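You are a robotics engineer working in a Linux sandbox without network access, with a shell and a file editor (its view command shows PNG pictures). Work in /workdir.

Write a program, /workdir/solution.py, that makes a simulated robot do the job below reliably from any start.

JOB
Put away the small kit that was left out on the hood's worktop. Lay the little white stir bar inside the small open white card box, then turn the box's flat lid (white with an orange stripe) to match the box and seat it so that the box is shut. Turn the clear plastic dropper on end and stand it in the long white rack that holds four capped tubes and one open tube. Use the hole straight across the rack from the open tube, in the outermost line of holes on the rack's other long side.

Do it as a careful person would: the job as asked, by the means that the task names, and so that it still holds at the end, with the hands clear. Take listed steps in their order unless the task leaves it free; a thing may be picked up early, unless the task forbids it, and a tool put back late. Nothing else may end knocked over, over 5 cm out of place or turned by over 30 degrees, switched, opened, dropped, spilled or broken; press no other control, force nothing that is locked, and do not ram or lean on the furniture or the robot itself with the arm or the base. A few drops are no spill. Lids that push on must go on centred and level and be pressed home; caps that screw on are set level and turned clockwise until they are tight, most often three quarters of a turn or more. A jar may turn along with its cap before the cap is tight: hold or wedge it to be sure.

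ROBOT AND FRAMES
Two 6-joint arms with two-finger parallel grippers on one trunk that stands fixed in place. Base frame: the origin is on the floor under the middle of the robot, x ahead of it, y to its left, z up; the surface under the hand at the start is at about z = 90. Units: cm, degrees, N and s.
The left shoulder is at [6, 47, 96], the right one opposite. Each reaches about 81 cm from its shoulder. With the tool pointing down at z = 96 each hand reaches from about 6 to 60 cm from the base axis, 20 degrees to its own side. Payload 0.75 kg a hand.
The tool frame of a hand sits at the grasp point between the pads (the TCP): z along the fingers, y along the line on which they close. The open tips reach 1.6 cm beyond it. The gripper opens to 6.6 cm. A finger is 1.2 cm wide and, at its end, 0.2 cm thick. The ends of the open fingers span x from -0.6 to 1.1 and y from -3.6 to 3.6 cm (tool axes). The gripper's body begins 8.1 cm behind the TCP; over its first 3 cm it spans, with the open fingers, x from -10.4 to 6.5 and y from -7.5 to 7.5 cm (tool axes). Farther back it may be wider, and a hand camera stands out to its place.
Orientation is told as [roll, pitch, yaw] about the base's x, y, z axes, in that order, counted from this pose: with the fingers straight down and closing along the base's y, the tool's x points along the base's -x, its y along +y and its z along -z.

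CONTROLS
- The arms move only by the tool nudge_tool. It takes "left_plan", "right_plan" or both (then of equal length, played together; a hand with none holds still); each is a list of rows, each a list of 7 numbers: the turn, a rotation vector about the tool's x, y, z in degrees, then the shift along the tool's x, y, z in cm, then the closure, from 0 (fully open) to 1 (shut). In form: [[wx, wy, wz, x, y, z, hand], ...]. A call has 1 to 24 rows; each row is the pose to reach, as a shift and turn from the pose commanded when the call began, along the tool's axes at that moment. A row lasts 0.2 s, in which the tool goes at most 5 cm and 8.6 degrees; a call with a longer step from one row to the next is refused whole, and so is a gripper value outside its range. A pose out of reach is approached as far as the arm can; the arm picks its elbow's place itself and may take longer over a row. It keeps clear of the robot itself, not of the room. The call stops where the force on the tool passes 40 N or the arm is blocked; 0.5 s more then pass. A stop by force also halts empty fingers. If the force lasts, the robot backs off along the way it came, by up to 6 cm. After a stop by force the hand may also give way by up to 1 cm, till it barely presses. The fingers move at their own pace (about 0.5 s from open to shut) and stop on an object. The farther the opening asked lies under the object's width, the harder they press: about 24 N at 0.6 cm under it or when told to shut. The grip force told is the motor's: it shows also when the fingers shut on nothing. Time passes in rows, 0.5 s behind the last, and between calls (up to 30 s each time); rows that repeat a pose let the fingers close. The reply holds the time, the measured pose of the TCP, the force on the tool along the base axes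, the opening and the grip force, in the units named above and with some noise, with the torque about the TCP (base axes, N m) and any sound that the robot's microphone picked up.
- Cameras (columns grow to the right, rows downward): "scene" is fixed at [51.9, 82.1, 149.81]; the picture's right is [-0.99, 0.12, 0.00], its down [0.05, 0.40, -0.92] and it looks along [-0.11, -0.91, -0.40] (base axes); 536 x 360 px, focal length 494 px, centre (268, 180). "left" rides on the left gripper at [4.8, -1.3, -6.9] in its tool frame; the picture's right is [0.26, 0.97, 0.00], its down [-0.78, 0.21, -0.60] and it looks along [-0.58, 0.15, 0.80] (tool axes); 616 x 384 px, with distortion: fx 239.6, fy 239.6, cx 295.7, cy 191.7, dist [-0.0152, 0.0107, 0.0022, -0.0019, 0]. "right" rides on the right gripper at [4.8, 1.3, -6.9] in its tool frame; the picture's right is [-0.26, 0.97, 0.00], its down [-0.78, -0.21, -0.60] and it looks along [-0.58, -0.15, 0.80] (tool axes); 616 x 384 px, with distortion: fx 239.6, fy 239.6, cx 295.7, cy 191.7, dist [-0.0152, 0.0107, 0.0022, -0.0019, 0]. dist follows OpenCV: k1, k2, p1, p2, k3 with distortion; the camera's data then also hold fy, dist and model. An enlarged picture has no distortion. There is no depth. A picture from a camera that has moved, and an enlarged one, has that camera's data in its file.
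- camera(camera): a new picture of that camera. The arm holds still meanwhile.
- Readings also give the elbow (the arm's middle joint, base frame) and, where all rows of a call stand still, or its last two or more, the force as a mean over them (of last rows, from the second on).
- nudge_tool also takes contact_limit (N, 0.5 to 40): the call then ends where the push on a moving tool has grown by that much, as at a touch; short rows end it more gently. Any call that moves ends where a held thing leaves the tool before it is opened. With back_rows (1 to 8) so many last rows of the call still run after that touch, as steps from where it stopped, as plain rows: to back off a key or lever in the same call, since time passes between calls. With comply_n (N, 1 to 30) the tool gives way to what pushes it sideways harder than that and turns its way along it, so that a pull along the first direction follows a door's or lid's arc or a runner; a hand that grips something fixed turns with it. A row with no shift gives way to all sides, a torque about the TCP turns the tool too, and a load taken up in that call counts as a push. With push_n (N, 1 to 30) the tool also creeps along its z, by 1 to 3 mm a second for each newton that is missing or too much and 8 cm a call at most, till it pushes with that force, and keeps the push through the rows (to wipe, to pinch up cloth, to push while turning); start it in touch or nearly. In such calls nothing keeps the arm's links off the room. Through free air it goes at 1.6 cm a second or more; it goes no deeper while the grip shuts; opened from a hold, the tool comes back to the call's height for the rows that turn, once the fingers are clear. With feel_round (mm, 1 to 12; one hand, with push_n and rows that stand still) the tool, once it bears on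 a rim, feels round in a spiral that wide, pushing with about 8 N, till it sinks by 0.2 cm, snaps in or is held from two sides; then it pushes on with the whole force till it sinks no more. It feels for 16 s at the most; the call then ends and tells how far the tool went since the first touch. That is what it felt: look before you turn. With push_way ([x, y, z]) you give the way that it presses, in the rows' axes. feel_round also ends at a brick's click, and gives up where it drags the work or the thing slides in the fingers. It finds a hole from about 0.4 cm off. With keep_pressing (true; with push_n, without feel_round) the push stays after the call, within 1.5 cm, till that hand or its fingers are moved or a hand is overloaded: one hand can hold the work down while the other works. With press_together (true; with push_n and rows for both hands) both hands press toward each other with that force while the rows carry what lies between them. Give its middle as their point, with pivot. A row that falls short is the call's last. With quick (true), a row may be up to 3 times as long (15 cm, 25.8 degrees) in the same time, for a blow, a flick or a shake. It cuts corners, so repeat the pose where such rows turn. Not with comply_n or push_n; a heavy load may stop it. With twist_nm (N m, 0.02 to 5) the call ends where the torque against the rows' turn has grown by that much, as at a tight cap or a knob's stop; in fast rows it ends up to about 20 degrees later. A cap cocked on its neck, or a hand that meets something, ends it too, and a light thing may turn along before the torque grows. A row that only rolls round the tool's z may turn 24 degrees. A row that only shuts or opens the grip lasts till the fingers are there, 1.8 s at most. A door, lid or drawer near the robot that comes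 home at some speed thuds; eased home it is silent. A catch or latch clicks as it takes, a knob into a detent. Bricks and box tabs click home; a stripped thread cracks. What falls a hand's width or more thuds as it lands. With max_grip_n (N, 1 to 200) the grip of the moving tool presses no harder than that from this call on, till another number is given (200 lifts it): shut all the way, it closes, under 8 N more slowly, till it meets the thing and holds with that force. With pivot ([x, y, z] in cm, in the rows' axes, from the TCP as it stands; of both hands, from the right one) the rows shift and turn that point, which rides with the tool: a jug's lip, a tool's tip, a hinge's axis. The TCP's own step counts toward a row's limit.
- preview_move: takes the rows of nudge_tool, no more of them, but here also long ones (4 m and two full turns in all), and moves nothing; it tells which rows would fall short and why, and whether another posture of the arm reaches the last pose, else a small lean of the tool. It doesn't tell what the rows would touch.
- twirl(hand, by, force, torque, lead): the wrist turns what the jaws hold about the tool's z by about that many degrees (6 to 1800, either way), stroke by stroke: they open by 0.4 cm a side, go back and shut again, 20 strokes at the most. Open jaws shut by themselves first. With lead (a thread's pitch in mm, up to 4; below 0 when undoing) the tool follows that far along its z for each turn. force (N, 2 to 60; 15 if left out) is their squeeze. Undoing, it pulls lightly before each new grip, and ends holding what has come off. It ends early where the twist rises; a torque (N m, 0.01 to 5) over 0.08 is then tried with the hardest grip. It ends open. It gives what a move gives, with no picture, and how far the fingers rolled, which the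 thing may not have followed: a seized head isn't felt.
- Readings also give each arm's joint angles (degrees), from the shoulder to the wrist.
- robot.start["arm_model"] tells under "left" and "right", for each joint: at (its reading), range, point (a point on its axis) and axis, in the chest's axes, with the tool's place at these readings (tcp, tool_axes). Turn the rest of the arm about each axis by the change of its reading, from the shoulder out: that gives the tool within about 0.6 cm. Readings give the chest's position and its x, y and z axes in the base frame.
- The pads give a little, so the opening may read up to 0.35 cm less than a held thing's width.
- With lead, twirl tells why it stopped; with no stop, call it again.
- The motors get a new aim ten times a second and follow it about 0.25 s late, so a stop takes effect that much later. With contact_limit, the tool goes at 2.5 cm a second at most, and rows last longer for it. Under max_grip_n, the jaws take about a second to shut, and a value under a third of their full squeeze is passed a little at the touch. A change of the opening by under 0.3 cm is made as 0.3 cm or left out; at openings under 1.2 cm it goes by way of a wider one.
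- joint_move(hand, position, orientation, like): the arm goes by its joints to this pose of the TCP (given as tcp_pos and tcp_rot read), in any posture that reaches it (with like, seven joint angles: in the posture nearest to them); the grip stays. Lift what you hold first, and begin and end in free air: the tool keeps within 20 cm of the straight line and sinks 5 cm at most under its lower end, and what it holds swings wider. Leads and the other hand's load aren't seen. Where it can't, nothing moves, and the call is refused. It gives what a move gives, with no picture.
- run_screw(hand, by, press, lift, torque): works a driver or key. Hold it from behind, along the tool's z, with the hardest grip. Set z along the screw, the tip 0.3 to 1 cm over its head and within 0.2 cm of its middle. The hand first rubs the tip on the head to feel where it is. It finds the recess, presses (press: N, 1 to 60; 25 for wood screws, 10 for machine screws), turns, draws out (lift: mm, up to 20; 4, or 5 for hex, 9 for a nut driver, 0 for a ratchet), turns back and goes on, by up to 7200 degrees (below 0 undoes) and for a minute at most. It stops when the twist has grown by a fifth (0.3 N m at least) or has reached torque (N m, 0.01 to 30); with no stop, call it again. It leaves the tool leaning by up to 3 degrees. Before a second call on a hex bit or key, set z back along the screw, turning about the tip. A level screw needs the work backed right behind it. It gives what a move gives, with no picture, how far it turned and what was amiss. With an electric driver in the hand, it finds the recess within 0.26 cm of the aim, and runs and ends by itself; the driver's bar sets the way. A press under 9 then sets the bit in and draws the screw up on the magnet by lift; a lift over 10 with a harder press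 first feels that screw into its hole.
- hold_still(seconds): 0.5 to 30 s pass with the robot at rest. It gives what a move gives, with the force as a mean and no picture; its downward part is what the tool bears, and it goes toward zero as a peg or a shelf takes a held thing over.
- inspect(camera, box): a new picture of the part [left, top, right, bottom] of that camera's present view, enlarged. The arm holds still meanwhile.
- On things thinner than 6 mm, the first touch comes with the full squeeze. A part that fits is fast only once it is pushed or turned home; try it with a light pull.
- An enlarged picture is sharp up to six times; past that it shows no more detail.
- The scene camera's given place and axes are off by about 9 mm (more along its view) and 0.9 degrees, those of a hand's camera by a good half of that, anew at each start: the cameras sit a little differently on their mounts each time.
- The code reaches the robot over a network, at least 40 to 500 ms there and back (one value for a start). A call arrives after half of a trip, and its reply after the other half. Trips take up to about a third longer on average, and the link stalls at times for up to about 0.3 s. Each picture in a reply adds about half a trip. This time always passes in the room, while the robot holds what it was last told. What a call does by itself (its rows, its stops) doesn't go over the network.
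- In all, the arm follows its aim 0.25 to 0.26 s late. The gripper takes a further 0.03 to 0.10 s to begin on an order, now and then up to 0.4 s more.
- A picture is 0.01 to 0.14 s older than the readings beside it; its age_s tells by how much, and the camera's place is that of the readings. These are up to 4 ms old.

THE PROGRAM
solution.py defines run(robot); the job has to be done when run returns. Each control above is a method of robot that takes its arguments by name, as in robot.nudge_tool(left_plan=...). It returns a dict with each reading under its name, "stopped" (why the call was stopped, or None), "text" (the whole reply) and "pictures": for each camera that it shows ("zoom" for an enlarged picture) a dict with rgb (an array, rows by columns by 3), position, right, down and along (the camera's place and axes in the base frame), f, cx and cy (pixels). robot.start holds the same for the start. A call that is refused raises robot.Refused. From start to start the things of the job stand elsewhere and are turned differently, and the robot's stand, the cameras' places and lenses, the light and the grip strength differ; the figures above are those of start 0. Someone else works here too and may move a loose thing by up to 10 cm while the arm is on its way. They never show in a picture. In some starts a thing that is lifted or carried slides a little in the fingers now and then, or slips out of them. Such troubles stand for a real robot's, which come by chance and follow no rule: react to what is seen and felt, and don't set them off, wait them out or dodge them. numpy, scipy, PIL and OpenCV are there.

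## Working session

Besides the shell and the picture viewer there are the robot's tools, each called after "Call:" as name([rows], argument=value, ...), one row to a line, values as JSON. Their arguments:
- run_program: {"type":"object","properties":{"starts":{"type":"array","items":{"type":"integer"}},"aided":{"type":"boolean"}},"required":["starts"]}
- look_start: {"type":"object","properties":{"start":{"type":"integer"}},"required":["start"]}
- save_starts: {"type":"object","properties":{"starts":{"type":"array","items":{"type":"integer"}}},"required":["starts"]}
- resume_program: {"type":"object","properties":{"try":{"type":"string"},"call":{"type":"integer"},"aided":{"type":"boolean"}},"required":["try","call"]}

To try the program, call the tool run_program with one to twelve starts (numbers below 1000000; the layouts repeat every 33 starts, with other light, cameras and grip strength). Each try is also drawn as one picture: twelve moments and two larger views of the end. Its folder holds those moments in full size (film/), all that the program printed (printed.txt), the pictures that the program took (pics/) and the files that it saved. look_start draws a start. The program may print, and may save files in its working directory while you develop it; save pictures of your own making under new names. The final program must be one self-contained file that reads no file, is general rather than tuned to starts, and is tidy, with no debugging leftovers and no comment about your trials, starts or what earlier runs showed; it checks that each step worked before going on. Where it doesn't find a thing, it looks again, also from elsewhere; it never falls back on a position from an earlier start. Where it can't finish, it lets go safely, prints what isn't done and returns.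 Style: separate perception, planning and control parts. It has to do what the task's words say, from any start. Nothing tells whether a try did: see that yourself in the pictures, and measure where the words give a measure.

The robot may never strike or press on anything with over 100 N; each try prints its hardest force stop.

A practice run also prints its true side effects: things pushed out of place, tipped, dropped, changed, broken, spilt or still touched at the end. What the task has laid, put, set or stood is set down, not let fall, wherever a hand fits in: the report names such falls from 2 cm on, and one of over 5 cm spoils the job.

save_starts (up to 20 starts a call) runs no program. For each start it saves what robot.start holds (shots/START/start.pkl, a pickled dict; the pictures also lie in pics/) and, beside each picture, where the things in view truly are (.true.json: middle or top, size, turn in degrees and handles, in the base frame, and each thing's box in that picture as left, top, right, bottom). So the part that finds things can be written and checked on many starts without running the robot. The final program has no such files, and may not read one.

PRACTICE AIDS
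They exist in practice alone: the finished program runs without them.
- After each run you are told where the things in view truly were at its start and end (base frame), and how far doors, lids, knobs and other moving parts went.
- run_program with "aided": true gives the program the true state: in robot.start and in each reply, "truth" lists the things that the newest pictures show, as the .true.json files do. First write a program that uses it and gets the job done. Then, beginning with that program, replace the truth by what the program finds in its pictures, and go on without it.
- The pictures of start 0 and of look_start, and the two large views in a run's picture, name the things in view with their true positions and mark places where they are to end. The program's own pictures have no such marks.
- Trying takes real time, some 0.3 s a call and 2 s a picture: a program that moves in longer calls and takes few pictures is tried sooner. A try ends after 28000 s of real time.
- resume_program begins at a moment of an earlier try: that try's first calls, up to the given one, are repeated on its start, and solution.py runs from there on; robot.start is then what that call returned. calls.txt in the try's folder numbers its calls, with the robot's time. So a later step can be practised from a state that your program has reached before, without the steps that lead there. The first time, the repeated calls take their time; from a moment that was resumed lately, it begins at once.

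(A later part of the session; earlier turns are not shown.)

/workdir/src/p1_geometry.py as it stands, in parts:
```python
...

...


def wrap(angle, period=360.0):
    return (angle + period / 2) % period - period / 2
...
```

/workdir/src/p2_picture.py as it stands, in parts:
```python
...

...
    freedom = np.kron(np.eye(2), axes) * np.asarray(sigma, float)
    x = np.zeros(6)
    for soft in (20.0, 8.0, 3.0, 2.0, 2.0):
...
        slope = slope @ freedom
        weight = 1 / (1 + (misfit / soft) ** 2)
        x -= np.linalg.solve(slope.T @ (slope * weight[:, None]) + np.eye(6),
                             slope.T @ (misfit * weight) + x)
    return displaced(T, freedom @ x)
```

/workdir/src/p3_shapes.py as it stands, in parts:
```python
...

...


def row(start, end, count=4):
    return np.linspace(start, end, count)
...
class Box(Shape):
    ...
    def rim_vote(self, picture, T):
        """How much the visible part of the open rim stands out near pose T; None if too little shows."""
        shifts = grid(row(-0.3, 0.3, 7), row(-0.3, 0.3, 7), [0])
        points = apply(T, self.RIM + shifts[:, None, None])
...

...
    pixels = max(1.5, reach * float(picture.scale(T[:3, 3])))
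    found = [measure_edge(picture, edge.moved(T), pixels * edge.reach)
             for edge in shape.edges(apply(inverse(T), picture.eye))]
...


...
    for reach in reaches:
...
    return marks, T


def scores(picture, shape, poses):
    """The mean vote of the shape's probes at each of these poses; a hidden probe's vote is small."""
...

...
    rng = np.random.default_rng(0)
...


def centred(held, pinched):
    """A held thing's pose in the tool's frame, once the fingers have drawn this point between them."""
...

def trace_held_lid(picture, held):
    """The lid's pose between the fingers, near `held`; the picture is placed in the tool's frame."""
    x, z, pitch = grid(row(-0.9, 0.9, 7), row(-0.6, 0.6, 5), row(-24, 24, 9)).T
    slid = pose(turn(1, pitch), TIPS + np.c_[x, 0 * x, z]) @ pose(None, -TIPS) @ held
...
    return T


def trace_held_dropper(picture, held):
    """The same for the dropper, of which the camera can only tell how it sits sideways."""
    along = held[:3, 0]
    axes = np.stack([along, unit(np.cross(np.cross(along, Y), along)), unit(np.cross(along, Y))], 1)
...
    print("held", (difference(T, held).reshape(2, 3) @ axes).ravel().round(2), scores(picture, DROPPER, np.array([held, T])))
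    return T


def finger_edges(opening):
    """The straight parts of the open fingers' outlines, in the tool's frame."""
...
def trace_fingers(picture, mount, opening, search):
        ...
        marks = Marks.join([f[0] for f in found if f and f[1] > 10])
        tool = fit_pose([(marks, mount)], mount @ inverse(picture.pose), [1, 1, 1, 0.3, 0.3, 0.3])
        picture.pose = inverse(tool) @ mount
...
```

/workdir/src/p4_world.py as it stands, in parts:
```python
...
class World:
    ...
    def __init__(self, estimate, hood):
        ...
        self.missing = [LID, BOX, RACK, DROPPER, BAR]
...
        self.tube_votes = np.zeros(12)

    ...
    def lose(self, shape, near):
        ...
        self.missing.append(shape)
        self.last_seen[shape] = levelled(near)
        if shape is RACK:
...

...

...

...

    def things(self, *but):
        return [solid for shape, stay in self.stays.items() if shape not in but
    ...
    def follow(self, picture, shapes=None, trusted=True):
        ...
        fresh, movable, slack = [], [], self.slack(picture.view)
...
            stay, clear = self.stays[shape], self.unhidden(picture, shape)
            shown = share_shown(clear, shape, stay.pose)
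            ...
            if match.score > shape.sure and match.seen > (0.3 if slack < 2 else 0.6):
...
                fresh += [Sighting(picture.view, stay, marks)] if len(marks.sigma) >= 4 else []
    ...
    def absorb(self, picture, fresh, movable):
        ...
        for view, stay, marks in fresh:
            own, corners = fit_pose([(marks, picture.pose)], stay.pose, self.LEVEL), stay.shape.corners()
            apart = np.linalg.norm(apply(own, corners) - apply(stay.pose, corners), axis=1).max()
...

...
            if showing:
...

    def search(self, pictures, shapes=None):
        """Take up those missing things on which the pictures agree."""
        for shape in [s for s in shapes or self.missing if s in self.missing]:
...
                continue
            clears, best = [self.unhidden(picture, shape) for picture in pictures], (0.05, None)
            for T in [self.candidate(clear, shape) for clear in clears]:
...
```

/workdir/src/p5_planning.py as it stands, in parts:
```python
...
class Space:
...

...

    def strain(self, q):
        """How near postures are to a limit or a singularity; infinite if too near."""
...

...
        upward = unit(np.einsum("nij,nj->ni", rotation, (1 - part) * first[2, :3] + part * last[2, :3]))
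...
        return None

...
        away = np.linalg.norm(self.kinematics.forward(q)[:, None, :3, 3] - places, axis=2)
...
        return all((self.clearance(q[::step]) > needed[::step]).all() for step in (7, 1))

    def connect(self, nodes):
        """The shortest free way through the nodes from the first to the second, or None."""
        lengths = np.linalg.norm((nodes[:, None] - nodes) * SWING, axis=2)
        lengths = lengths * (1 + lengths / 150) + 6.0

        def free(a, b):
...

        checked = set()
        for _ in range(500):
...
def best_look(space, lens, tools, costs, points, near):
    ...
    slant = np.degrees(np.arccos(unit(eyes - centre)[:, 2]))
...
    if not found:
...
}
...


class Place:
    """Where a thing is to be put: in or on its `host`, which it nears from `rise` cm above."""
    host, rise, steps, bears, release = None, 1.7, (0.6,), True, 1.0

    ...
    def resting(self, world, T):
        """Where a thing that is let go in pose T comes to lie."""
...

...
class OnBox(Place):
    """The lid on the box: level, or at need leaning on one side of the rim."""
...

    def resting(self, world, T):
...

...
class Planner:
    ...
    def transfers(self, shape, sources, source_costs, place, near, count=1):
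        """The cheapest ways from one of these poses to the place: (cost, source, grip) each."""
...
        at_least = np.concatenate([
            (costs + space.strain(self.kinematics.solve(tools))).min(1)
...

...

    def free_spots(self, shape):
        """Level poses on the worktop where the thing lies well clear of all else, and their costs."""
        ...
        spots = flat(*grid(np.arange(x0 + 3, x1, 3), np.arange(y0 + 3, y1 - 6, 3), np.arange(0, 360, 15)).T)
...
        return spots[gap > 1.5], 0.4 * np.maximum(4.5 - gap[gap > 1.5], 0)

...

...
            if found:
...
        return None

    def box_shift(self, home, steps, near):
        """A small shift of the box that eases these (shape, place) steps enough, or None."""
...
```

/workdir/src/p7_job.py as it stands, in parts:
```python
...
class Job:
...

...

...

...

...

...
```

```bash
cd /workdir; cp -r src tmp/src_024; cd dev; cat > /tmp/e1.py <<'EOF'
from ed import *
# --- fit_pose over several pictures
between(p2,'def fit_pose(',None,'''def fit_pose(sights, T, sigma, axes=np.eye(3)):
    """The pose near T that suits the (marks, camera) pairs; `sigma` is its freedom in `axes`."""
    freedom = np.kron(np.eye(2), axes) * np.asarray(sigma, float)
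    x = np.zeros(6)
    for soft in (20.0, 8.0, 3.0, 2.0, 2.0):
        misfit, slope = map(np.concatenate, zip(*(marks.residuals(camera, displaced(T, freedom @ x))
                                                  for marks, camera in sights)))
        slope = slope @ freedom
        weight = 1 / (1 + (misfit / soft) ** 2)
        x -= np.linalg.solve(slope.T @ (slope * weight[:, None]) + np.eye(6),
                             slope.T @ (misfit * weight) + x)
    return displaced(T, freedom @ x)
''')
between(p3,'def trace(picture','def scores(','''def measure(picture, shape, T, reach):
    """Marks, in the shape's frame, of those edges that show within `reach` cm of pose T."""
    pixels = max(1.5, reach * float(picture.scale(T[:3, 3])))
    found = [measure_edge(picture, edge.moved(T), pixels * edge.reach)
             for edge in shape.edges(apply(inverse(T), picture.eye))]
    return Marks.join([f[0] for f in found if f]).moved(inverse(T))


def trace(pictures, shape, T, freedom, reaches, axes=np.eye(3)):
    """Measure the shape's edges near pose T, refitting T after each pass: (last marks, pose)."""
    marks, first = None, T
    for reach in reaches:
        marks = [measure(picture, shape, T, reach) for picture in pictures]
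        T = fit_pose(list(zip(marks, (picture.pose for picture in pictures))), first, freedom, axes)
    return marks, T


''')
sub(p3,'def centred(held','''def tumbled(pictures, shape, T):
    """The pose near T, free in all six ways, in which the pictures best show the shape."""
    rng = np.random.default_rng(0)
    for spread in np.geomspace(1, 0.12, 12):
        twists = spread * rng.normal(0, [0.7, 0.7, 0.7, 14, 14, 7], (500, 6))
        poses = displaced(T, np.r_[np.zeros((1, 6)), twists])
        sunk = np.maximum(TABLE - apply(poses, shape.corners())[..., 2].min(1), 0)
        T = poses[np.argmax(np.mean([scores(p, shape, poses) for p in pictures], axis=0) - 0.2 * sunk)]
    return trace(pictures, shape, T, [1, 1, 1, 12, 12, 8], (0.6, 0.4, 0.25, 0.15))[1]


def centred(held''')
between(p3,'def trace_held_lid','def finger_edges','''def trace_held_lid(picture, held):
    """The lid's pose between the fingers, near `held`; the picture is placed in the tool's frame."""
    x, z, pitch = grid(row(-0.9, 0.9, 7), row(-0.6, 0.6, 5), row(-24, 24, 9)).T
    slid = pose(turn(1, pitch), TIPS + np.c_[x, 0 * x, z]) @ pose(None, -TIPS) @ held
    change = x ** 2 + z ** 2 + (pitch / 15) ** 2
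    likeliest = slid[np.argmax(scores(picture, LID, slid) - 0.05 * change - 0.1 * (change > 0.01))]
    T = trace([picture], LID, likeliest, [0.3, 0.03, 0.2, 0.5, 3.0, 1.0], (0.4, 0.25, 0.15))[1]
    print("held", difference(likeliest, held).round(2), difference(T, held).round(2), scores(picture, LID, np.array([held, T])))
    return T


def trace_held_dropper(picture, held):
    """The same for the dropper, of which the camera can only tell how it sits sideways."""
    along = held[:3, 0]
    axes = np.stack([along, unit(np.cross(np.cross(along, Y), along)), unit(np.cross(along, Y))], 1)
    T = trace([picture], DROPPER, held, [0.01, 0.1, 0.01, 0.01, 0.01, 2.5], (0.4, 0.25, 0.15), axes)[1]
    print("held", (difference(T, held).reshape(2, 3) @ axes).ravel().round(2), scores(picture, DROPPER, np.array([held, T])))
    return T


''')
sub(p3,'fit_pose(marks, mount, mount @ inverse(picture.pose)','fit_pose([(marks, mount)], mount @ inverse(picture.pose)')
sub(p4,'''                marks, T = trace(clear, shape, match.pose, [0.4, 0.4, tilt, 6 * tilt, 6 * tilt, 3],
                                 (0.35, 0.2, 0.15))''','''                (marks,), T = trace([clear], shape, match.pose, [0.4, 0.4, tilt, 6 * tilt, 6 * tilt, 3],
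                                    (0.35, 0.2, 0.15))''')
sub(p4,'fit_pose(marks, picture.pose, stay.pose, self.LEVEL)','fit_pose([(marks, picture.pose)], stay.pose, self.LEVEL)')
sub(p3,'def row(start','''def levelled(T, lift=0.0):
    return flat(*T[:2, 3], heading(T[:, 0]), lift)


def row(start''')
sub(p1,'def wrap(','''def tilt(T):
    return np.degrees(np.arccos(np.clip(T[..., 2, 2], -1, 1)))


def wrap(''')
sub(p4,'''                tilt = 0.1 * slack
                (marks,), T = trace([clear], shape, match.pose, [0.4, 0.4, tilt, 6 * tilt, 6 * tilt, 3],
                                    (0.35, 0.2, 0.15))''','''                freedom = [0.4, 0.4, 0.1 * slack, 0.6 * slack, 0.6 * slack, 3]
                (marks,), T = trace([clear], shape, match.pose, freedom, (0.35, 0.2, 0.15))''')
sub(p4,'flat(*near[:2, 3], heading(near[:, 0]))','levelled(near)')
sub(p5,'return flat(*T[:2, 3], heading(T[:, 0]))','return levelled(T)')
sub(p5,'return flat(*T[:2, 3], heading(T[:, 0]), BOX.size[2])','return levelled(T, BOX.size[2])')
sub(p4,'''        self.last_seen, self.refuted, self.extras = {}, [], []
''','''        self.last_seen, self.refuted, self.extras, self.handled = {}, [], [], set()
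''')
sub(p4,'''    def things(self, *but):''','''    def aboard(self, shape):
        """Whether the thing lies on top of the box."""
        return shape in self.stays and self.pose(shape)[2, 3] > TABLE + BOX.size[2] - 0.01

    def askew(self, shape):
        """Whether the thing leans on something."""
        return shape in self.stays and tilt(self.pose(shape)) > 0.01

    def lid_astray(self):
        """Whether the lid may lie anywhere and anyhow, and so may be hiding other things."""
        return LID in self.handled and LID in self.missing

    def things(self, *but):''')
sub(p4,'''        for shape in [s for s in shapes or self.stays if s in self.stays]:
''','''        trusted = trusted and not self.lid_astray()
        for shape in [s for s in shapes or self.stays if s in self.stays and not self.askew(s)]:
''')
sub(p4,'''    def search(self, pictures, shapes=None):
        """Take up those missing things on which the pictures agree."""
        for shape in [s for s in shapes or self.missing if s in self.missing]:
''','''    def search_fallen_lid(self, pictures):
        """Take up the lid if it shows: flat on the worktop, flat on the box, or leaning."""
        pictures, seeds = [self.estimate.aim(picture) for picture in pictures], []
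        area, yaws = self.hood.area() + [[-9, -4], [10, 10]], np.arange(0, 360, 10)
        for picture in pictures:
            for lift in (0.0, 1.4, BOX.size[2]):
                match = spot(picture, LID, area, yaws, lift, step=0.25)
                if match.score * match.seen > 0.25:
                    seeds += [match.pose, match.pose @ pose(turn(2, 180), 2 * LID.STRIPE_AT * Y)]
        best, merit = None, LID.sure
        for seed in seeds:
            showing = [picture for picture in pictures if share_shown(picture, LID, seed) > 0.6]
            if showing:
                T = tumbled(showing, LID, seed)
                score = np.mean([scores(picture, LID, T[None]) for picture in showing])
                best, merit = (T, score) if score > merit else (best, merit)
        if best is not None:
            print("fallen", merit, best[:3, 3], tilt(best))
            lifts = [lift for lift in (0.0, BOX.size[2])
                     if abs(apply(best, LID.corners()[::2])[:, 2] - TABLE - lift).max() < 0.5]
            self.put(LID, levelled(best, lifts[0]) if lifts else best)

    def search(self, pictures, shapes=None):
        """Take up those missing things on which the pictures agree."""
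        for shape in [s for s in shapes or self.missing if s in self.missing]:
            if shape is LID and self.lid_astray():
                self.search_fallen_lid(pictures)
                continue
''')
# --- planning
sub(p5,'''    def strain(self, q):''','''    def exposure(self, tools):
        """How bad a fall of the load would be: worse from higher up, and onto other things."""
        if not len(self.outlines[2]):
            return np.zeros(tools.shape[:-2])
        points = apply(tools, self.outlines[2][::3])
        below = points * [1, 1, 0] + (TABLE + 0.1) * UP
        over = np.min([solid.distance(below) for solid in self.solids], axis=0) < 0.5
        return 0.3 * (points[..., 2].min(-1) - TABLE) + 3 * over.mean(-1)

    def strain(self, q):''')
between(p5,'    def connect(self, nodes)','        checked = set()','''    def low_route(self, start, goal, count=300):
        """A way of two straight legs on which the load is least exposed, or None."""
        ends, rng = np.array([start, goal]), np.random.default_rng(0)
        first, last = self.kinematics.forward(ends)
        part = rng.uniform(0.1, 0.9, (count, 1))
        rotation = self.kinematics.forward(start + part * (goal - start))[:, :3, :3]
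        upward = unit(rotation @ unit((1 - part) * first[2, :3] + part * last[2, :3])[..., None], axis=1)[..., 0]
        righting = unit(np.cross(upward, UP)) * np.degrees(np.arccos(np.clip(upward[:, 2:], -1, 1)))
        vias = pose(from_rotvec(righting) @ rotation, (1 - part) * first[:3, 3] + part * last[:3, 3]
                    + rng.uniform(0, 1, (count, 1)) * rng.normal([0, 0, 1.5], [7, 7, 2], (count, 3)))
        along = np.linspace(0, 1, 9)[1:, None, None]
        tools = np.concatenate([displaced(first, along * difference(vias, first)),
                                displaced(vias, along * difference(last, vias))])
        q = np.concatenate([np.tile(start, (1, count, 1)), self.kinematics.solve(tools)])
        steps = abs(np.diff(q, axis=0))
        costs = ((steps @ SWING) * (1 + self.exposure(tools))).sum(0) + 10 * self.strain(q[1:]).max(0)
        costs = np.where((steps < 25).all((0, 2)), costs, np.inf)
        for i in np.argsort(costs)[:np.isfinite(costs).sum()]:
            if self.passable(np.linspace(q[:-1, i], q[1:, i], 3, axis=1).reshape(-1, 6), ends):
                return q[:, i]
        return None

    def passable(self, q, ends):
        """Whether these postures keep their distance, which may be less near the ends of their way."""
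        places = self.kinematics.forward(ends)[:, :3, 3]
        away = np.linalg.norm(self.kinematics.forward(q)[:, None, :3, 3] - places, axis=2)
        needed = np.minimum(self.GAP, (self.clearance(ends) - 0.3 + 0.15 * away).min(1))
        return all((self.clearance(q[::step]) > needed[::step]).all() for step in (7, 1))

    def connect(self, nodes):
        """The shortest free way through the nodes from the first to the second, or None."""
        lengths = np.linalg.norm((nodes[:, None] - nodes) * SWING, axis=2)
        lengths = lengths * (1 + lengths / 150) + 6.0

        def free(a, b):
            count = 2 + int(abs(nodes[a] - nodes[b]) @ SWING)
            return self.passable(np.linspace(nodes[a], nodes[b], count), nodes[:2])

''')
sub(p5,"upward = unit(rotation @ unit((1 - part) * first[2, :3] + part * last[2, :3])[..., None], axis=1)[..., 0]","upward = unit(np.einsum(\"nij,nj->ni\", rotation, (1 - part) * first[2, :3] + part * last[2, :3]))")
sub(p5,"    found = space.rank(tools, -1.2 * UP, costs + 10 * hidden + 5 * blocked + (slant / 35) ** 2, near)","""    costs = costs + 10 * hidden + 5 * blocked + (slant / 35) ** 2 + space.exposure(tools)
    found = space.rank(tools, -1.2 * UP, costs, near)""")
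sub(p5,"host, rise, steps, release = BOX, 2.0, (1.0, 0.45), 1.2","host, rise, steps, release = BOX, 1.5, (0.5,), 1.2")
sub(p5,'''

class Place:''','''PRESSES = Grasp((0, 0), 0.0, 0.0, pose(turn(2, np.arange(0, 180, 30))), np.zeros(6), 0.0, 48, 12)


class Place:''')
sub(p5,'''        grasp, space = GRASPS[shape], self.space(GRASPS[shape].opening, shape)
''','''        grasp = GRASPS[shape]
        space = self.space(grasp.opening, shape, BOX if self.world.aboard(shape) else None)
''')
sub(p5,'''        points = apply(spots, shape.cloud())
        gap = np.min([solid.distance(points).min(1) for solid in self.world.solids(shape)], axis=0)
        return spots''','''        gap = self.gap(shape, spots)
        return spots''')
sub(p5,'''    def free_spots(self, shape):''','''    def gap(self, shape, poses):
        """How far the thing would be from all else in each of these poses."""
        points = apply(poses, shape.cloud())
        return np.min([solid.distance(points).min(-1) for solid in self.world.solids(shape)], axis=0)

    def free_spots(self, shape):''')
sub(p5,'''        gap = np.min([s.distance(apply(spots, BOX.cloud())).min(1) for s in self.world.solids(BOX)], axis=0)
        costs = 0.3 * distance + 0.02 * abs(yaw) + np.where(gap > 0.4, 0, np.inf)''','''        costs = 0.3 * distance + 0.02 * abs(yaw) + np.where(self.gap(BOX, spots) > 0.4, 0, np.inf)''')
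sub(p5,'''    def box_shift(self, home''','''    def lid_drag(self, near):
        """Tool poses between which shut fingertips draw the lid to where it can be taken, or None."""
        lying, space = self.world.pose(LID), self.space(0.0, LID)
        distance, bearing = grid([2.5, 4.0, 6.0, 9.0], np.arange(0, 360, 30)).T
        shifts = distance[:, None] * turn(2, bearing)[:, :, 0]
        ways = shifted(levelled(lying), np.linspace(0, shifts, 7))
        gaps = self.gap(LID, ways)
        usable = np.flatnonzero((gaps[-1] > 1.0) & (gaps > np.minimum(gaps[0] - 0.1, 0.5)).all(0))
        costs = 0.2 * distance + 0.4 * np.maximum(4.5 - gaps[-1], 0)
        low_part = np.r_[np.clip(-6 * lying[2, :2], -1, 1) * [1.8, 1.0], LID.size[2]]
        starts = shifted(PRESSES.grips, apply(lying, low_part))
        sinking = (apply(lying, low_part)[2] - TABLE - LID.size[2]) * UP
        options = self.transfers(LID, ways[-1, usable], costs[usable], OnBox(), near, 8) if len(usable) else []
        for _, source, _ in options:
            ends = shifted(starts, shifts[usable[source]] - sinking)
            q = self.kinematics.solve(ends)
            found = space.rank(starts, APPROACH * UP,
                               np.where(space.clearance(q) > 0, PRESSES.costs + space.strain(q), np.inf), near)
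            if found:
                return starts[found[0][1]], ends[found[0][1]]
        return None

    def box_shift(self, home''')
# --- control
sub(p6,'''    def miss(self, goal''','''    def wipe(self, start, end, depth):
        """Slide from one tool pose to another, pressing down as if to go `depth` deeper."""
        step = difference(end, start)
        way = displaced(start, np.linspace(0, step, 2 + int(np.linalg.norm(step[:3]) / 2)))
        self.follow(self.kinematics.solve(shifted(way, -depth * UP)), 0.5, learn=False, corners=False)

    def miss(self, goal''')
# --- job
sub(p7,'''        way = self.space().route(self.arm.joints, posture)
        if way is None:
            raise Trouble("no free way was found")
        self.arm.follow(way[1:], pace=2.5 if self.load is None else 1.8)
''','''        space, here = self.space(), self.arm.joints
        low = space.low_route(here, posture) if self.load else None
        way = space.route(here, posture) if low is None else low
        if way is None:
            raise Trouble("no free way was found")
        print("travel", "low" if low is not None else len(way))
        self.arm.follow(way[1:], pace=1.8 if self.load else 2.5, corners=low is None)
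''')
EOF
python /tmp/e1.py 2>&1 || PYTHONPATH=. python /tmp/e1.py; sed -n 1,20p lib.py; cat replay.py t17.py t24.py
```

```text
Traceback (most recent call last):
  File "/tmp/e1.py", line 1, in <module>
    from ed import *
ModuleNotFoundError: No module named 'ed'
import glob, pickle, os, sys, json, time
sys.path.insert(0,'/workdir/dev')
for _f in sorted(glob.glob('/workdir/src/p*.py')):
    exec(compile(open(_f).read(),_f,'exec'),globals())
np.set_printoptions(suppress=True,linewidth=170,precision=2)
from mont import mont
def loadlog(run): return pickle.load(open(f'/workdir/runs/{run}/log.pkl','rb'))
# replay logged replies through the current (or the run's own) code, stopping at a call
import pickle, numpy as np
class Stop(Exception): pass
class Fake:
    class Refused(Exception): pass
    def __init__(s,L,stop): s.L=L; s.i=0; s.stop=stop; s.start=L[0][2]
    def __getattr__(s,n):
        def f(**k):
            if s.i+1>s.stop or s.i+1>=len(s.L): raise Stop('end')
            if s.L[s.i+1][0]!=n: raise Stop(f'diverged at {s.i+1}: {n} vs {s.L[s.i+1][0]}')
            s.i+=1; return s.L[s.i][2]
        return f
def replay(G,run,stop,own=False):
    """returns (job, log, frames) ; G: globals holding the code"""
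    import sys
    L=pickle.load(open(f'/workdir/runs/{run}/log.pkl','rb'))
    if own:
        src=open(f'/workdir/runs/{run}/solution.py').read().split('\nimport pickle, time')[0]
        G=dict(__name__='own'); exec(compile(src,'own','exec'),G)
    pr=G.get('print'); G['print']=lambda *a:None
    jobs=[]; init=G['Job'].__init__
    def new(self,*a): jobs.append(self); init(self,*a)
    G['Job'].__init__=new; frames={}
    try: G['run'](Fake(L,stop))
    except Stop as e:
        if str(e)!='end': print(e)
        tb=sys.exc_info()[2]
        while tb: frames[tb.tb_frame.f_code.co_name]=tb.tb_frame.f_locals; tb=tb.tb_next
    finally:
        G['Job'].__init__=init; G.pop('print')
    return jobs[0],L,frames,G
from viz import *
from replay import replay
job,L,fr,_=replay(globals(),'018_start3',14)
w=job.world; pics=fr['scan']['pictures']
job.robot.stop=15; pics.append(job.cameras.hand())
w.search(pics,[LID]); 
ims=[]
for p in pics:
    c=w.unhidden(p,RACK); T=w.candidate(c,RACK); m=spot_near(c,RACK,T,1.0); m2=spot_near(c,RACK,flat(63.2,-15.7,-92),2.0)
    print(T[:2,3],heading(T[:,0]),m.seen,m.score,'true',m2.pose[:2,3],m2.seen,m2.score)
    ims.append((draw(p,[(RACK,T,None,'')])*(0.5+0.5*c.free[...,None])).astype(np.uint8))
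mont(ims,3,'/workdir/tmp/a.png')
# lid grips: lean, roll, height of lid below the tips (estimate), drop or not
from lib import *
import re
for d in sorted(glob.glob('/workdir/runs/01[589]_start*')):
    try: L=pickle.load(open(d+'/log.pkl','rb')); N=pickle.load(open(d+'/notes.pkl','rb')); tr=open(d+'/trace.txt').read()
    except Exception: continue
    side=N[0].get('side','right'); kin=Kinematics(L[0][2],side); est=Estimate(kin,np.eye(4),np.eye(4)); est.errors=N[-1]['errors']
    for m in re.finditer(r'> pick lid[^>]*?\[(\d+)\] touch (\S+)[^>]*?\[(\d+)\] width (\S+)(.*?)(let_go|Trying again: \w+ \w+)',tr,re.S):
        r0,r1=L[int(m[1])][2],L[int(m[3])][2]
        T0,T1=[kin.forward(est.true_joints(kin.solve(read_pose(r,side)))) for r in (r0,r1)]
        low=[apply(T1,finger(4.12,s))[:,2].min()-90 for s in(-1,1)]
        print(d.split('/')[-1],'lean %.0f'%np.degrees(np.arcsin(T1[2,0])),'roll %.1f'%np.degrees(np.arcsin(T1[2,1])),'touch',m[2],'low',np.round(low,2),'dz %.2f'%(T1[2,3]-T0[2,3]),'w',m[4],m[6][-8:])
```

```bash
cd /workdir/dev; cat > /tmp/e2.py <<'EOF'
from ed import *
sub(p4,'''        for shape in [s for s in shapes or self.stays if s in self.stays and not self.askew(s)]:
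''','''        for shape in [s for s in shapes or self.stays if s in self.stays]:
            if self.askew(shape) or (shape is BOX and self.aboard(LID)):
                continue
''')
sub(p3,'shifts = grid(row(-0.3, 0.3, 7), row(-0.3, 0.3, 7), [0])','shifts = grid(row(-0.4, 0.4, 9), row(-0.4, 0.4, 9), [0])')
sub(p7,'''    ATTEMPTS = 5
''','''    ATTEMPTS = 14
''')
sub(p7,'''        self.robot, self.load, self.looks = robot, None, []
        self.arm = self.cameras = self.world = self.planner = self.box_home = None
''','''        self.robot, self.looks, self.box_moves, self.misses = robot, [], [], 0
        self.arm = self.cameras = self.world = self.planner = self.load = None
''')
sub(p7,'''    def space(self):
        load = np.zeros((0, 3)) if self.load is None else apply(self.load.pose, self.load.shape.cloud())
        return Space(self.arm.kinematics, self.world.solids(), self.arm.opening, load)
''','''    def space(self, empty_opening=None):
        kinematics, solids = self.arm.kinematics, self.world.solids()
        if self.load is None:
            return Space(kinematics, solids, empty_opening or self.arm.opening)
        return Space(kinematics, solids, self.arm.opening, apply(self.load.pose, self.load.shape.cloud()))
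''')
sub(p7,'''        posture = plan_look(self.space(), self.lens(), points, self.arm.joints, distance, self.looks[-6:])
        self.looks.append(posture)
        self.travel(posture)
''','''        posture = plan_look(self.space(FULL_OPENING), self.lens(), points, self.arm.joints, distance,
                            self.looks[-6:])
        self.looks.append(posture)
        self.travel(posture)
        if self.load is None:
            self.arm.grip(FULL_OPENING)
''')
sub(p6,'''        self.closure = float(np.clip(1 - opening / FULL_OPENING, 0, 1))
        self.send(np.repeat(self.command[None], 5, axis=0), **({"max_grip_n": force} if force else {}))
''','''        closure = float(np.clip(1 - opening / FULL_OPENING, 0, 1))
        if closure or self.closure:
            self.closure = closure
            self.send(np.repeat(self.command[None], 5, axis=0), **({"max_grip_n": force} if force else {}))
''')
sub(p7,'''            lying, (_, grip) = world.pose(shape), self.planner.transfer(shape, place, arm.joints)
            if grip is None:
''','''            lying, (_, grip) = world.pose(shape), self.planner.transfer(shape, place, arm.joints)
            if grip is None or world.askew(shape):
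''')
between(p7,'    def pick(self, shape, place):','    def lower(self','''    def pick(self, shape, place):
        """Take the thing with a grip that suits its place; tell whether it lay on the box."""
        self.misses += 1
        arm, world, grasp, grip = self.arm, self.world, GRASPS[shape], self.near_to_pick(shape, place)
        lying, aboard = world.pose(shape), world.aboard(shape)
        goal, way = lying @ grip, downward(lying @ grip)
        for height in (1.8, 0.7) if grasp.on_worktop else (1.8, 0.0):
            self.lower(shifted(goal, -height * way), TIPS)
        height = arm.touch(goal, way, beyond=0.3 if aboard else 1.0) if grasp.on_worktop else 0.0
        print("touch", height, arm.miss(goal))
        if height > 0.6:
            raise Trouble(f"the fingers met something above the {shape.name}")
        world.handled.add(shape)
        arm.grip(0.0, grasp.force)
        print("width", arm.opening)
        if arm.opening > grasp.widths[1]:
            arm.relax()
            arm.grip(0.0)
            print("Width again", arm.opening)
        if not grasp.widths[0] < arm.opening < grasp.widths[1]:
            arm.grip(grasp.opening)
            world.lose(shape, lying)
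            raise Trouble(f"the fingers missed the {shape.name}")
        held = inverse(arm.tool) @ shifted(lying, 0.0 if aboard else height * UP)
        self.load, self.misses = Load(shape, centred(held, apply(grip, TIPS)), arm.opening), 0
        world.remove(shape)
        arm.line(shifted(goal, -(1.2 if aboard else grasp.lift) * way), learn=False)
        self.watch_load(just_lifted=True)
        return aboard

''')
sub(p7,'''    def set_down(self, place):
        """Carry the load to its place and lower it there; the tool's pose at which it bears."""
        arm, goal = self.arm, self.near_to_place(place)
''','''    def set_down(self, place, there=False):
        """Carry the load to its place, unless it is there, and lower it; the pose at which it bears."""
        arm = self.arm
        goal = self.aim_load(place, arm.tool) if there else self.near_to_place(place)
''')
between(p7,'    def make_room(self','    def stand_dropper','''    def make_room(self, steps):
        """Shift the box a little if it lies too awkwardly for the steps to come."""
        world = self.world
        self.find(BOX, *(shape for shape, _ in steps))
        before = world.pose(BOX)
        home = displaced(before, -sum(self.box_moves, np.zeros(6)))
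        place = self.planner.box_shift(home, steps, self.arm.joints) if len(self.box_moves) < 3 else None
        if place:
            self.box_moves.append(np.zeros(6))
            self.pick(BOX, place)
            self.put(place)
            self.study(BOX)
            self.box_moves[-1] = difference(world.pose(BOX), before)

    def free_lid(self):
        """Draw the lid to a better spot if it leans on something or is hard to get at."""
        arm, world = self.arm, self.world
        awkward = (world.askew(LID) or self.misses > 1
                   or self.planner.transfer(LID, OnBox(), arm.joints)[0] > 12 or FORCE_DRAG())
        drag = self.planner.lid_drag(arm.joints) if awkward else None
        if drag is not None:
            print("Drag", drag[1][:3, 3] - drag[0][:3, 3])
            (start, end), lying, self.misses = drag, world.pose(LID), 0
            arm.grip(0.0, GRASPS[LID].force)
            self.go(shifted(start, APPROACH * UP))
            world.handled.add(LID)
            world.lose(LID, shifted(lying, (end - start)[:3, 3] / 2))
            self.lower(shifted(start, 0.8 * UP), TIPS)
            print("touch", arm.touch(start, -UP))
            arm.wipe(start, end, 0.5)
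            print("wiped", arm.miss(end))
            arm.rise(APPROACH)

    def lay_bar(self):
        world = self.world
        if self.load is None:
            if BAR in world.handled and BAR in world.missing and self.box_is_filled():
                return world.remove(BAR)
            self.make_room([(BAR, InBox()), (LID, OnBox())])
            self.pick(BAR, InBox())
        self.put(InBox())
        if not self.box_is_filled():
            world.lose(BAR, self.arm.tool)
            raise Trouble("the stir bar is not in the box")

    def seat_lid(self):
        world, there = self.world, False
        if self.load is None:
            self.find(LID, BOX)
            if not world.aboard(LID):
                self.free_lid()
                self.make_room([(LID, OnBox())])
            there = self.pick(LID, OnBox())
        seated = self.set_down(OnBox(), there)
        self.press_home(seated)
        self.let_go(OnBox(), seated)
        self.study(LID)
        world.remove(BOX)

''')
sub(p7,'''        world = self.world
        self.find(BOX, *(shape for shape, _ in steps))
        before = world.pose(BOX)
''','''        world = self.world
        self.find(BOX, *(shape for shape, _ in steps))
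        if world.askew(LID) or world.aboard(LID):
            return
        before = world.pose(BOX)
''')
sub(p7,'''            self.find(LID, BOX)
            if not world.aboard(LID):
                self.free_lid()
                self.make_room([(LID, OnBox())])
''','''            self.find(LID, BOX)
            if not world.aboard(LID):
                self.free_lid()
            self.make_room([(LID, OnBox())])
''')
EOF
PYTHONPATH=. python /tmp/e2.py
cat > inject.py <<'EOF'
# ---- stress test: drops are injected at random moments of a carry
_INJ = dict(lid=3, drag=1)
_job = None
_init = Job.__init__
def _new(self, robot):
    global _job, _rng
    _job = self; _rng = np.random.default_rng(int(abs(robot.start['right_tcp_pos'][1]) * 1000) + 7); _init(self, robot)
Job.__init__ = _new
def FORCE_DRAG():
    if _INJ.get('drag', 0) and LID in _job.world.handled:
        _INJ['drag'] -= 1; return True
    return False
_call = Arm.call
def _icall(self, control, **k):
    ld = _job.load; key = self.side + '_plan'
    if control == 'nudge_tool' and ld and _INJ.get(ld.shape.name, 0) and self.closure == 1.0 and np.abs(np.array(k[key])[:, :6]).max() > 0.01:
        rows = k[key]; here = self.tool @ ld.pose
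        for i, r in enumerate(rows):
            T = self.tool @ pose(from_rotvec(r[:3]), r[3:6]) @ ld.pose
            near = BOX in _job.world.stays and 1.5 < np.linalg.norm((T - _job.world.pose(BOX))[:2, 3]) < 5.5
            if T[2, 3] > TABLE + 1.5 and _rng.random() < (0.3 if near else 0.025):
                _INJ[ld.shape.name] -= 1
                _call(self, control, **{key: rows[:i + 1] + [r[:6] + [1 - (ld.width + 0.8) / 6.6]] * 2})
                _call(self, control, **{key: [[0] * 6 + [1.0]] * 4})
                self.command = self.kinematics.forward(self.read + self.friction.lead(0))
                raise Trouble('INJECTED drop at %s' % (T[:3, 3] - (_job.world.pose(BOX)[:3, 3] if BOX in _job.world.stays else 0)).round(1))
    _call(self, control, **k)
Arm.call = _icall
EOF
cat > build.py <<'EOF'
import glob,sys
parts=[open(f).read().strip('\n') for f in sorted(glob.glob('/workdir/src/p*.py'))]
s='\n\n\n'.join(parts)+'\n'
if 'final' not in sys.argv: s+='\n\n'+open('/workdir/dev/tail.py').read()+'def FORCE_DRAG(): return False\n'
for a in sys.argv[1:]:
    if a.endswith('.py'): s+=open('/workdir/dev/'+a).read()
    if '=' in a: s+=a+'\n'
open('/workdir/solution.py','w').write(s); compile(s,'solution.py','exec'); print(len(s.splitlines()),'lines')
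EOF
cd ..; python dev/build.py inject.py; cat dev/tr.py
```

```text
2360 lines
# truth timeline: python dev/tr.py RUN first last names...
import sys,pickle,numpy as np
L=pickle.load(open(f'/workdir/runs/{sys.argv[1]}/log.pkl','rb'))
a,b=int(sys.argv[2]),int(sys.argv[3]); names=sys.argv[4:]
side='right' if 'right_plan' in str([list(k) for n,k,r in L[5:40]]) else 'left'
for i in range(a,min(b+1,len(L))):
    n,k,r=L[i]; T={t['name']:t for t in r.get('truth',[]) or []}
    s=f"{i} {n[:6]} w{r.get(side+'_width')} F{r.get(side+'_force')} p{r.get(side+'_tcp_pos')}"
    for nm in names:
        for key,t in T.items():
            if nm in key and 'hole' not in key or nm==key: s+=f" |{nm} {t.get('centre',t.get('top'))} y{t.get('yaw')} t{t.get('tilt')}"
    print(s)
```

```bash
cd /workdir/dev; cat > /tmp/e3.py <<'EOF'
from ed import *
sub(p7,'''        self.study(LID)
        world.remove(BOX)
''','''        self.study(LID)
        self.find(LID)
        if not world.aboard(LID):
            raise Trouble("the lid does not lie on the box")
        world.remove(BOX)
''')
EOF
PYTHONPATH=. python /tmp/e3.py; cd ..; python dev/build.py inject.py "Job.stand_dropper=lambda s:None"
```

```text
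2364 lines
```

Call:
run_program(starts=[2,3,20], aided=true)

```text
start 2: the program ran to its end; ended at 265 s after 120 calls; force stops 0; side effects: none; picture: runs/025_start2/film.png
truly, at the start (base frame, cm): stir bar middle [42.5, -24.3, 90.5], turned 31.0 degrees; indicator paper box middle [33.3, -12.7, 91.4], turned 163.0 degrees; dropper middle [48.0, -13.3, 90.7], turned 56.0 degrees; sample rack front hole top [60.2, -16.5, 90.5], turned -92.0 degrees; heat knob middle [32.9, -31.5, 96.6], turned to 0.0 degrees (shut 0.0, open 270.0); large flask middle [44.8, -36.0, 110.1], turned -104.0 degrees; stir knob middle [32.9, -41.0, 96.6], turned to 90.0 degrees (shut 0.0, open 270.0); hotplate stirrer middle [41.3, -36.2, 115.0], turned -90.0 degrees; box lid middle [38.0, -5.0, 90.1], turned -90.0 degrees; small beaker middle [60.0, 41.0, 93.6], turned -125.0 degrees; teaspoon middle [58.5, 60.5, 90.7], turned -84.0 degrees; battery balance tare key middle [65.1, 49.1, 93.6], slid to -0.0 (shut 0.0, open 0.2); tube cap middle [65.7, -24.3, 99.9], turned -115.0 degrees; tube cap middle [65.8, -22.4, 99.9], turned -70.0 degrees; tube cap middle [65.8, -20.5, 99.9], turned -105.0 degrees; tube cap middle [65.9, -18.6, 99.9], turned -120.0 degrees
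truly, at the end (base frame, cm): stir bar middle [38.3, -18.6, 90.9], turned -11.0 degrees; indicator paper box middle [38.3, -18.7, 91.3], turned 167.0 degrees; dropper middle [48.0, -13.3, 90.7], turned 56.0 degrees; sample rack front hole top [60.2, -16.5, 90.5], turned -92.0 degrees; box lid middle [38.9, -14.6, 90.1], turned -13.0 degrees; hotplate stirrer middle [41.3, -36.2, 115.0], turned -90.0 degrees; large flask middle [44.8, -36.0, 110.1], turned -104.0 degrees; sample rack middle [63.1, -15.7, 92.6], turned -92.0 degrees; tube cap middle [65.9, -18.6, 99.9], turned -120.0 degrees; sample tube middle [65.9, -18.6, 95.3], turned -120.0 degrees; sample tube middle [65.8, -20.5, 95.3], turned -105.0 degrees; sample tube middle [65.7, -24.3, 95.3], turned -115.0 degrees; small flask middle [61.0, 17.0, 96.8], turned -60.0 degrees; rubber stopper middle [61.0, 17.0, 103.7], turned -60.0 degrees; hotplate cord middle [77.1, -27.9, 91.7]
truly, parts that move: heat knob turns from 0 (shut) to 270 (open) degrees: 0 at the start, 0 to 0 on the way, 0 at the end; stir knob turns from 0 (shut) to 270 (open) degrees: 90 at the start, 90 to 90 on the way, 90 at the end; battery balance tare key slides from 0 (shut) to 2 (open) mm: -0 at the start, -0 to -0 on the way, -0 at the end; mixer switch turns from -11 (shut) to 11 (open) degrees: -11 at the start, -11 to -11 on the way, -11 at the end
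le "solution.py", line 1767, in send
    self.call("nudge_tool", **{self.side + "_plan": rows}, **options)
    ~~~~~~~~~^^^^^^^^^^^^^^^^^^^^^^^^^^^^^^^^^^^^^^^^^^^^^^^^^^^^^^^^
  File "solution.py", line 2361, in _icall
    raise Trouble('INJECTED drop at %s' % (T[:3, 3] - (_job.world.pose(BOX)[:3, 3] if BOX in _job.world.stays else 0)).round(1))
<run_path>.Trouble: INJECTED drop at [0.5 4.1 6.7]

[118] Trying again: INJECTED drop at [0.1 4.3 5.5].
[120] Traceback (most recent call last):
  File "solution.py", line 2279, in attempt
    return step()
  File "solution.py", line 2237, in seat_lid
   cpu 39s calls 121

start 3: the program ran to its end; ended at 194 s after 115 calls; force stops 0; side effects: none; picture: runs/025_start3/film.png
truly, at the start (base frame, cm): stir bar middle [41.7, -25.5, 90.5], turned -17.0 degrees; indicator paper box middle [42.8, -10.6, 91.3], turned -180.0 degrees; dropper middle [39.3, -15.5, 90.7], turned 2.0 degrees; sample rack front hole top [60.2, -16.5, 90.5], turned -92.0 degrees; thermometer middle [44.8, -36.4, 116.6], turned -135.0 degrees; large flask middle [44.8, -36.0, 110.1], turned -104.0 degrees; heat knob middle [32.9, -31.5, 96.6], turned to 0.0 degrees (shut 0.0, open 270.0); stir knob middle [32.9, -41.0, 96.6], turned to 90.0 degrees (shut 0.0, open 270.0); hotplate stirrer middle [41.3, -36.2, 115.0], turned -90.0 degrees; hotplate power switch middle [39.9, -44.3, 92.9], turned to 11.0 degrees (shut -11.0, open 11.0); box lid middle [38.0, -5.0, 90.1], turned -90.0 degrees; small beaker middle [60.0, 41.0, 93.6], turned -125.0 degrees; tube cap middle [65.7, -24.3, 99.9], turned -115.0 degrees; tube cap middle [65.8, -22.4, 99.9], turned -70.0 degrees; tube cap middle [65.8, -20.5, 99.9], turned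 -105.0 degrees; teaspoon middle [58.5, 60.5, 90.7], turned -84.0 degrees
truly, at the end (base frame, cm): indicator paper box middle [43.2, -10.3, 91.3], turned -169.0 degrees; dropper middle [39.3, -15.5, 90.7], turned 2.0 degrees; sample rack front hole top [60.2, -16.5, 90.5], turned -92.0 degrees; box lid middle [43.2, -10.3, 92.9], turned -169.0 degrees; sample rack middle [63.1, -15.7, 92.6], turned -92.0 degrees; blank tube middle [65.9, -16.7, 94.5], turned -90.0 degrees; sample tube middle [65.9, -18.6, 95.3], turned -120.0 degrees; tube cap middle [65.9, -18.6, 99.9], turned -120.0 degrees; sample tube middle [65.8, -20.5, 95.3], turned -105.0 degrees; tube cap middle [65.8, -20.5, 99.9], turned -105.0 degrees; tube cap middle [65.8, -22.4, 99.9], turned -70.0 degrees; tube cap middle [65.7, -24.3, 99.9], turned -115.0 degrees; hotplate stirrer middle [41.3, -36.2, 115.0], turned -90.0 degrees; large flask middle [44.8, -36.0, 110.1], turned -104.0 degrees; small flask middle [61.0, 17.0, 96.8], turned -60.0 degrees; rubber stopper middle [61.0, 17.0, 103.7], turned -60.0 degrees
truly, parts that move: heat knob turns from 0 (shut) to 270 (open) degrees: 0 at the start, 0 to 0 on the way, 0 at the end; stir knob turns from 0 (shut) to 270 (open) degrees: 90 at the start, 90 to 90 on the way, 90 at the end; hotplate power switch turns from -11 (shut) to 11 (open) degrees: 11 at the start, 11 to 11 on the way, 11 at the end
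le "solution.py", line 1767, in send
    self.call("nudge_tool", **{self.side + "_plan": rows}, **options)
    ~~~~~~~~~^^^^^^^^^^^^^^^^^^^^^^^^^^^^^^^^^^^^^^^^^^^^^^^^^^^^^^^^
  File "solution.py", line 2361, in _icall
    raise Trouble('INJECTED drop at %s' % (T[:3, 3] - (_job.world.pose(BOX)[:3, 3] if BOX in _job.world.stays else 0)).round(1))
<run_path>.Trouble: INJECTED drop at [0.6 1.5 5.7]

[113] Trying again: INJECTED drop at [0.4 1.5 3.5].
[115] Traceback (most recent call last):
  File "solution.py", line 2279, in attempt
    return step()
  File "solution.py", line 2238, in seat_lid
   cpu 35s calls 116

start 20: the program ran to its end; ended at 188 s after 102 calls; force stops 0; side effects: none; picture: runs/025_start20/film.png
truly, at the start (base frame, cm): stir bar middle [46.7, -19.6, 90.5], turned -65.0 degrees; indicator paper box middle [40.6, -12.5, 91.3], turned 178.0 degrees; dropper middle [51.9, -16.2, 90.7], turned -76.0 degrees; sample rack front hole top [65.2, -16.5, 90.5], turned -92.0 degrees; heat knob middle [37.9, -31.5, 96.6], turned to 0.0 degrees (shut 0.0, open 270.0); large flask middle [49.8, -36.0, 110.1], turned -104.0 degrees; stir knob middle [37.9, -41.0, 96.6], turned to 90.0 degrees (shut 0.0, open 270.0); thermometer middle [49.8, -36.4, 116.6], turned -135.0 degrees; hotplate stirrer middle [46.3, -36.2, 115.0], turned -90.0 degrees; box lid middle [43.0, -5.0, 90.1], turned -90.0 degrees; small beaker middle [65.0, 41.0, 93.6], turned -125.0 degrees; teaspoon middle [63.5, 60.5, 90.7], turned -84.0 degrees; battery balance tare key middle [70.1, 49.1, 93.6], slid to -0.0 (shut 0.0, open 0.2); rubber stopper middle [66.0, 17.0, 103.7], turned -60.0 degrees; medium beaker middle [68.0, 73.0, 94.8], turned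 -62.0 degrees; mixer cup middle [77.0, 30.0, 100.0], slid to -0.0 (shut 0.0, open 0.4)
truly, at the end (base frame, cm): stir bar middle [40.5, -12.5, 90.9], turned -2.0 degrees; indicator paper box middle [40.6, -12.5, 91.3], turned 178.0 degrees; dropper middle [51.9, -16.2, 90.7], turned -76.0 degrees; sample rack front hole top [65.2, -16.5, 90.5], turned -92.0 degrees; box lid middle [43.0, -8.5, 91.9], turned -69.0 degrees; sample rack middle [68.1, -15.7, 92.6], turned -92.0 degrees; hotplate stirrer middle [46.3, -36.2, 115.0], turned -90.0 degrees; large flask middle [49.8, -36.0, 110.1], turned -104.0 degrees; blank tube middle [70.9, -16.7, 94.5], turned -90.0 degrees; tube cap middle [70.9, -18.6, 99.9], turned -120.0 degrees; sample tube middle [70.9, -18.6, 95.3], turned -120.0 degrees; tube cap middle [70.8, -20.5, 99.9], turned -105.0 degrees; tube cap middle [70.8, -22.4, 99.9], turned -70.0 degrees; tube cap middle [70.7, -24.3, 99.9], turned -115.0 degrees; stir knob middle [37.9, -41.0, 96.6], turned to 90.0 degrees (shut 0.0, open 270.0); thermometer middle [49.8, -36.4, 116.6], turned -135.0 degrees
truly, parts that move: heat knob turns from 0 (shut) to 270 (open) degrees: 0 at the start, 0 to 0 on the way, 0 at the end; stir knob turns from 0 (shut) to 270 (open) degrees: 90 at the start, 90 to 90 on the way, 90 at the end; battery balance tare key slides from 0 (shut) to 2 (open) mm: -0 at the start, -0 to -0 on the way, -0 at the end; mixer cup slides from 0 (shut) to 4 (open) mm: -0 at the start, -0 to -0 on the way, -0 at the end
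le "solution.py", line 1767, in send
    self.call("nudge_tool", **{self.side + "_plan": rows}, **options)
    ~~~~~~~~~^^^^^^^^^^^^^^^^^^^^^^^^^^^^^^^^^^^^^^^^^^^^^^^^^^^^^^^^
  File "solution.py", line 2361, in _icall
    raise Trouble('INJECTED drop at %s' % (T[:3, 3] - (_job.world.pose(BOX)[:3, 3] if BOX in _job.world.stays else 0)).round(1))
<run_path>.Trouble: INJECTED drop at [2.4 3.4 6.7]

[100] Trying again: INJECTED drop at [2.5 3.1 4.4].
[102] Traceback (most recent call last):
  File "solution.py", line 2279, in attempt
    return step()
  File "solution.py", line 2237, in seat_lid
   cpu 33s calls 103
```

```bash
cd /workdir; for s in 2 3 20; do grep -n -A14 'pick lid' runs/025_start$s/trace.txt | cut -c1-150 | head -18; done; python dev/tr.py 025_start20 96 102 'box lid'
```

```text
56:[92] > pick lid OnBox
57-[92] travel 2
58-[95]   observe lid True missing []
59-[96] travel 2
60-[99]   observe lid True missing []
61-[108] touch -0.02 [-0.08 -0.03  0.02 -0.39  0.3   0.07]
62-[109] width 4.12
63-[111] held [-0.  0.  0.  0.  0.  0.] [-0.06  0.04 -0.05 -0.42 -0.66  0.32] [0.59 0.59]
64-[111] > set_down OnBox bool
65-[111] travel low
66-[114] held [-0.  0.  0.  0.  0.  0.] [ 0.    0.01 -0.02 -0.38  0.27 -0.13] [0.58 0.58]
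67-[116]   observe box True missing []
68-[116] travel low
69-[118] Trying again: INJECTED drop at [0.1 4.3 5.5].
70-[120] Traceback (most recent call last):
46:[69] > pick lid OnBox
47-[69] travel 2
48-[72]   observe lid True missing []
49-[73] travel 2
50-[76]   observe lid True missing []
51-[85] touch 0.05 [ 0.03 -0.05 -0.05 -0.24  0.04 -0.  ]
52-[86] width 4.11
53-[88] held [0.3 0.  0.  0.  0.  0. ] [-0.02 -0.01  0.06  0.26 -0.38  0.01] [0.56 0.56]
54-[88] > set_down OnBox bool
55-[88] travel low
56-[91] held [-0.  0.  0.  0.  0.  0.] [-0.01 -0.    0.02  0.2  -0.24 -0.06] [0.6 0.6]
57-[93]   world.put box [ 42.81 -11.38  90.  ] 11.76
58-[93]   observe box True missing []
59-[93] travel low
60-[95] held [-0.  0.  0.  0.  0.  0.] [ 0.    0.   -0.01  0.17  0.18  0.07] [0.64 0.64]
46:[76] > pick lid OnBox
47-[76] travel 2
48-[79]   observe lid True missing []
49-[80] travel 2
50-[83]   observe lid True missing []
51-[95] touch 0.05 [-0.13 -0.06 -0.05 -0.21  0.2   0.06]
52-[96] width 4.13
53-[98] held [0.3 0.  0.  0.  0.  0. ] [ 0.    0.01  0.03  0.15 -0.11  0.08] [0.6  0.59]
54-[98] > set_down OnBox bool
55-[98] travel 3
56-[100] Trying again: INJECTED drop at [2.5 3.1 4.4].
57-[102] Traceback (most recent call last):
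58-  File "solution.py", line 2279, in attempt
59-    return step()
60-  File "solution.py", line 2237, in seat_lid
96 nudge_ w4.13 F[9.6, 11.7, 6.4] p[42.9, -4.47, 91.69] |box lid [43.0, -5.0, 90.2] y-90.0 t0
97 nudge_ w4.13 F[-0.2, -2.0, -9.0] p[42.85, -4.67, 93.82] |box lid [43.0, -5.2, 92.3] y-90.0 t1
98 camera wNone FNone pNone |box lid [43.0, -5.2, 92.3] y-90.0 t1
99 nudge_ w4.93 F[20.5, 21.9, 3.8] p[42.65, -8.59, 96.54] |box lid [43.0, -8.5, 91.9] y-69.0 t26
100 nudge_ w0.0 F[0.4, 2.5, -5.2] p[42.68, -8.65, 96.59] |box lid [43.0, -8.5, 91.9] y-69.0 t26
101 nudge_ w4.9 F[-7.2, -5.8, -6.1] p[42.7, -8.73, 98.99] |box lid [43.0, -8.5, 91.9] y-69.0 t26
102 nudge_ w0.0 F[-8.9, -8.2, -4.6] p[42.69, -8.78, 99.5] |box lid [43.0, -8.5, 91.9] y-69.0 t26
```

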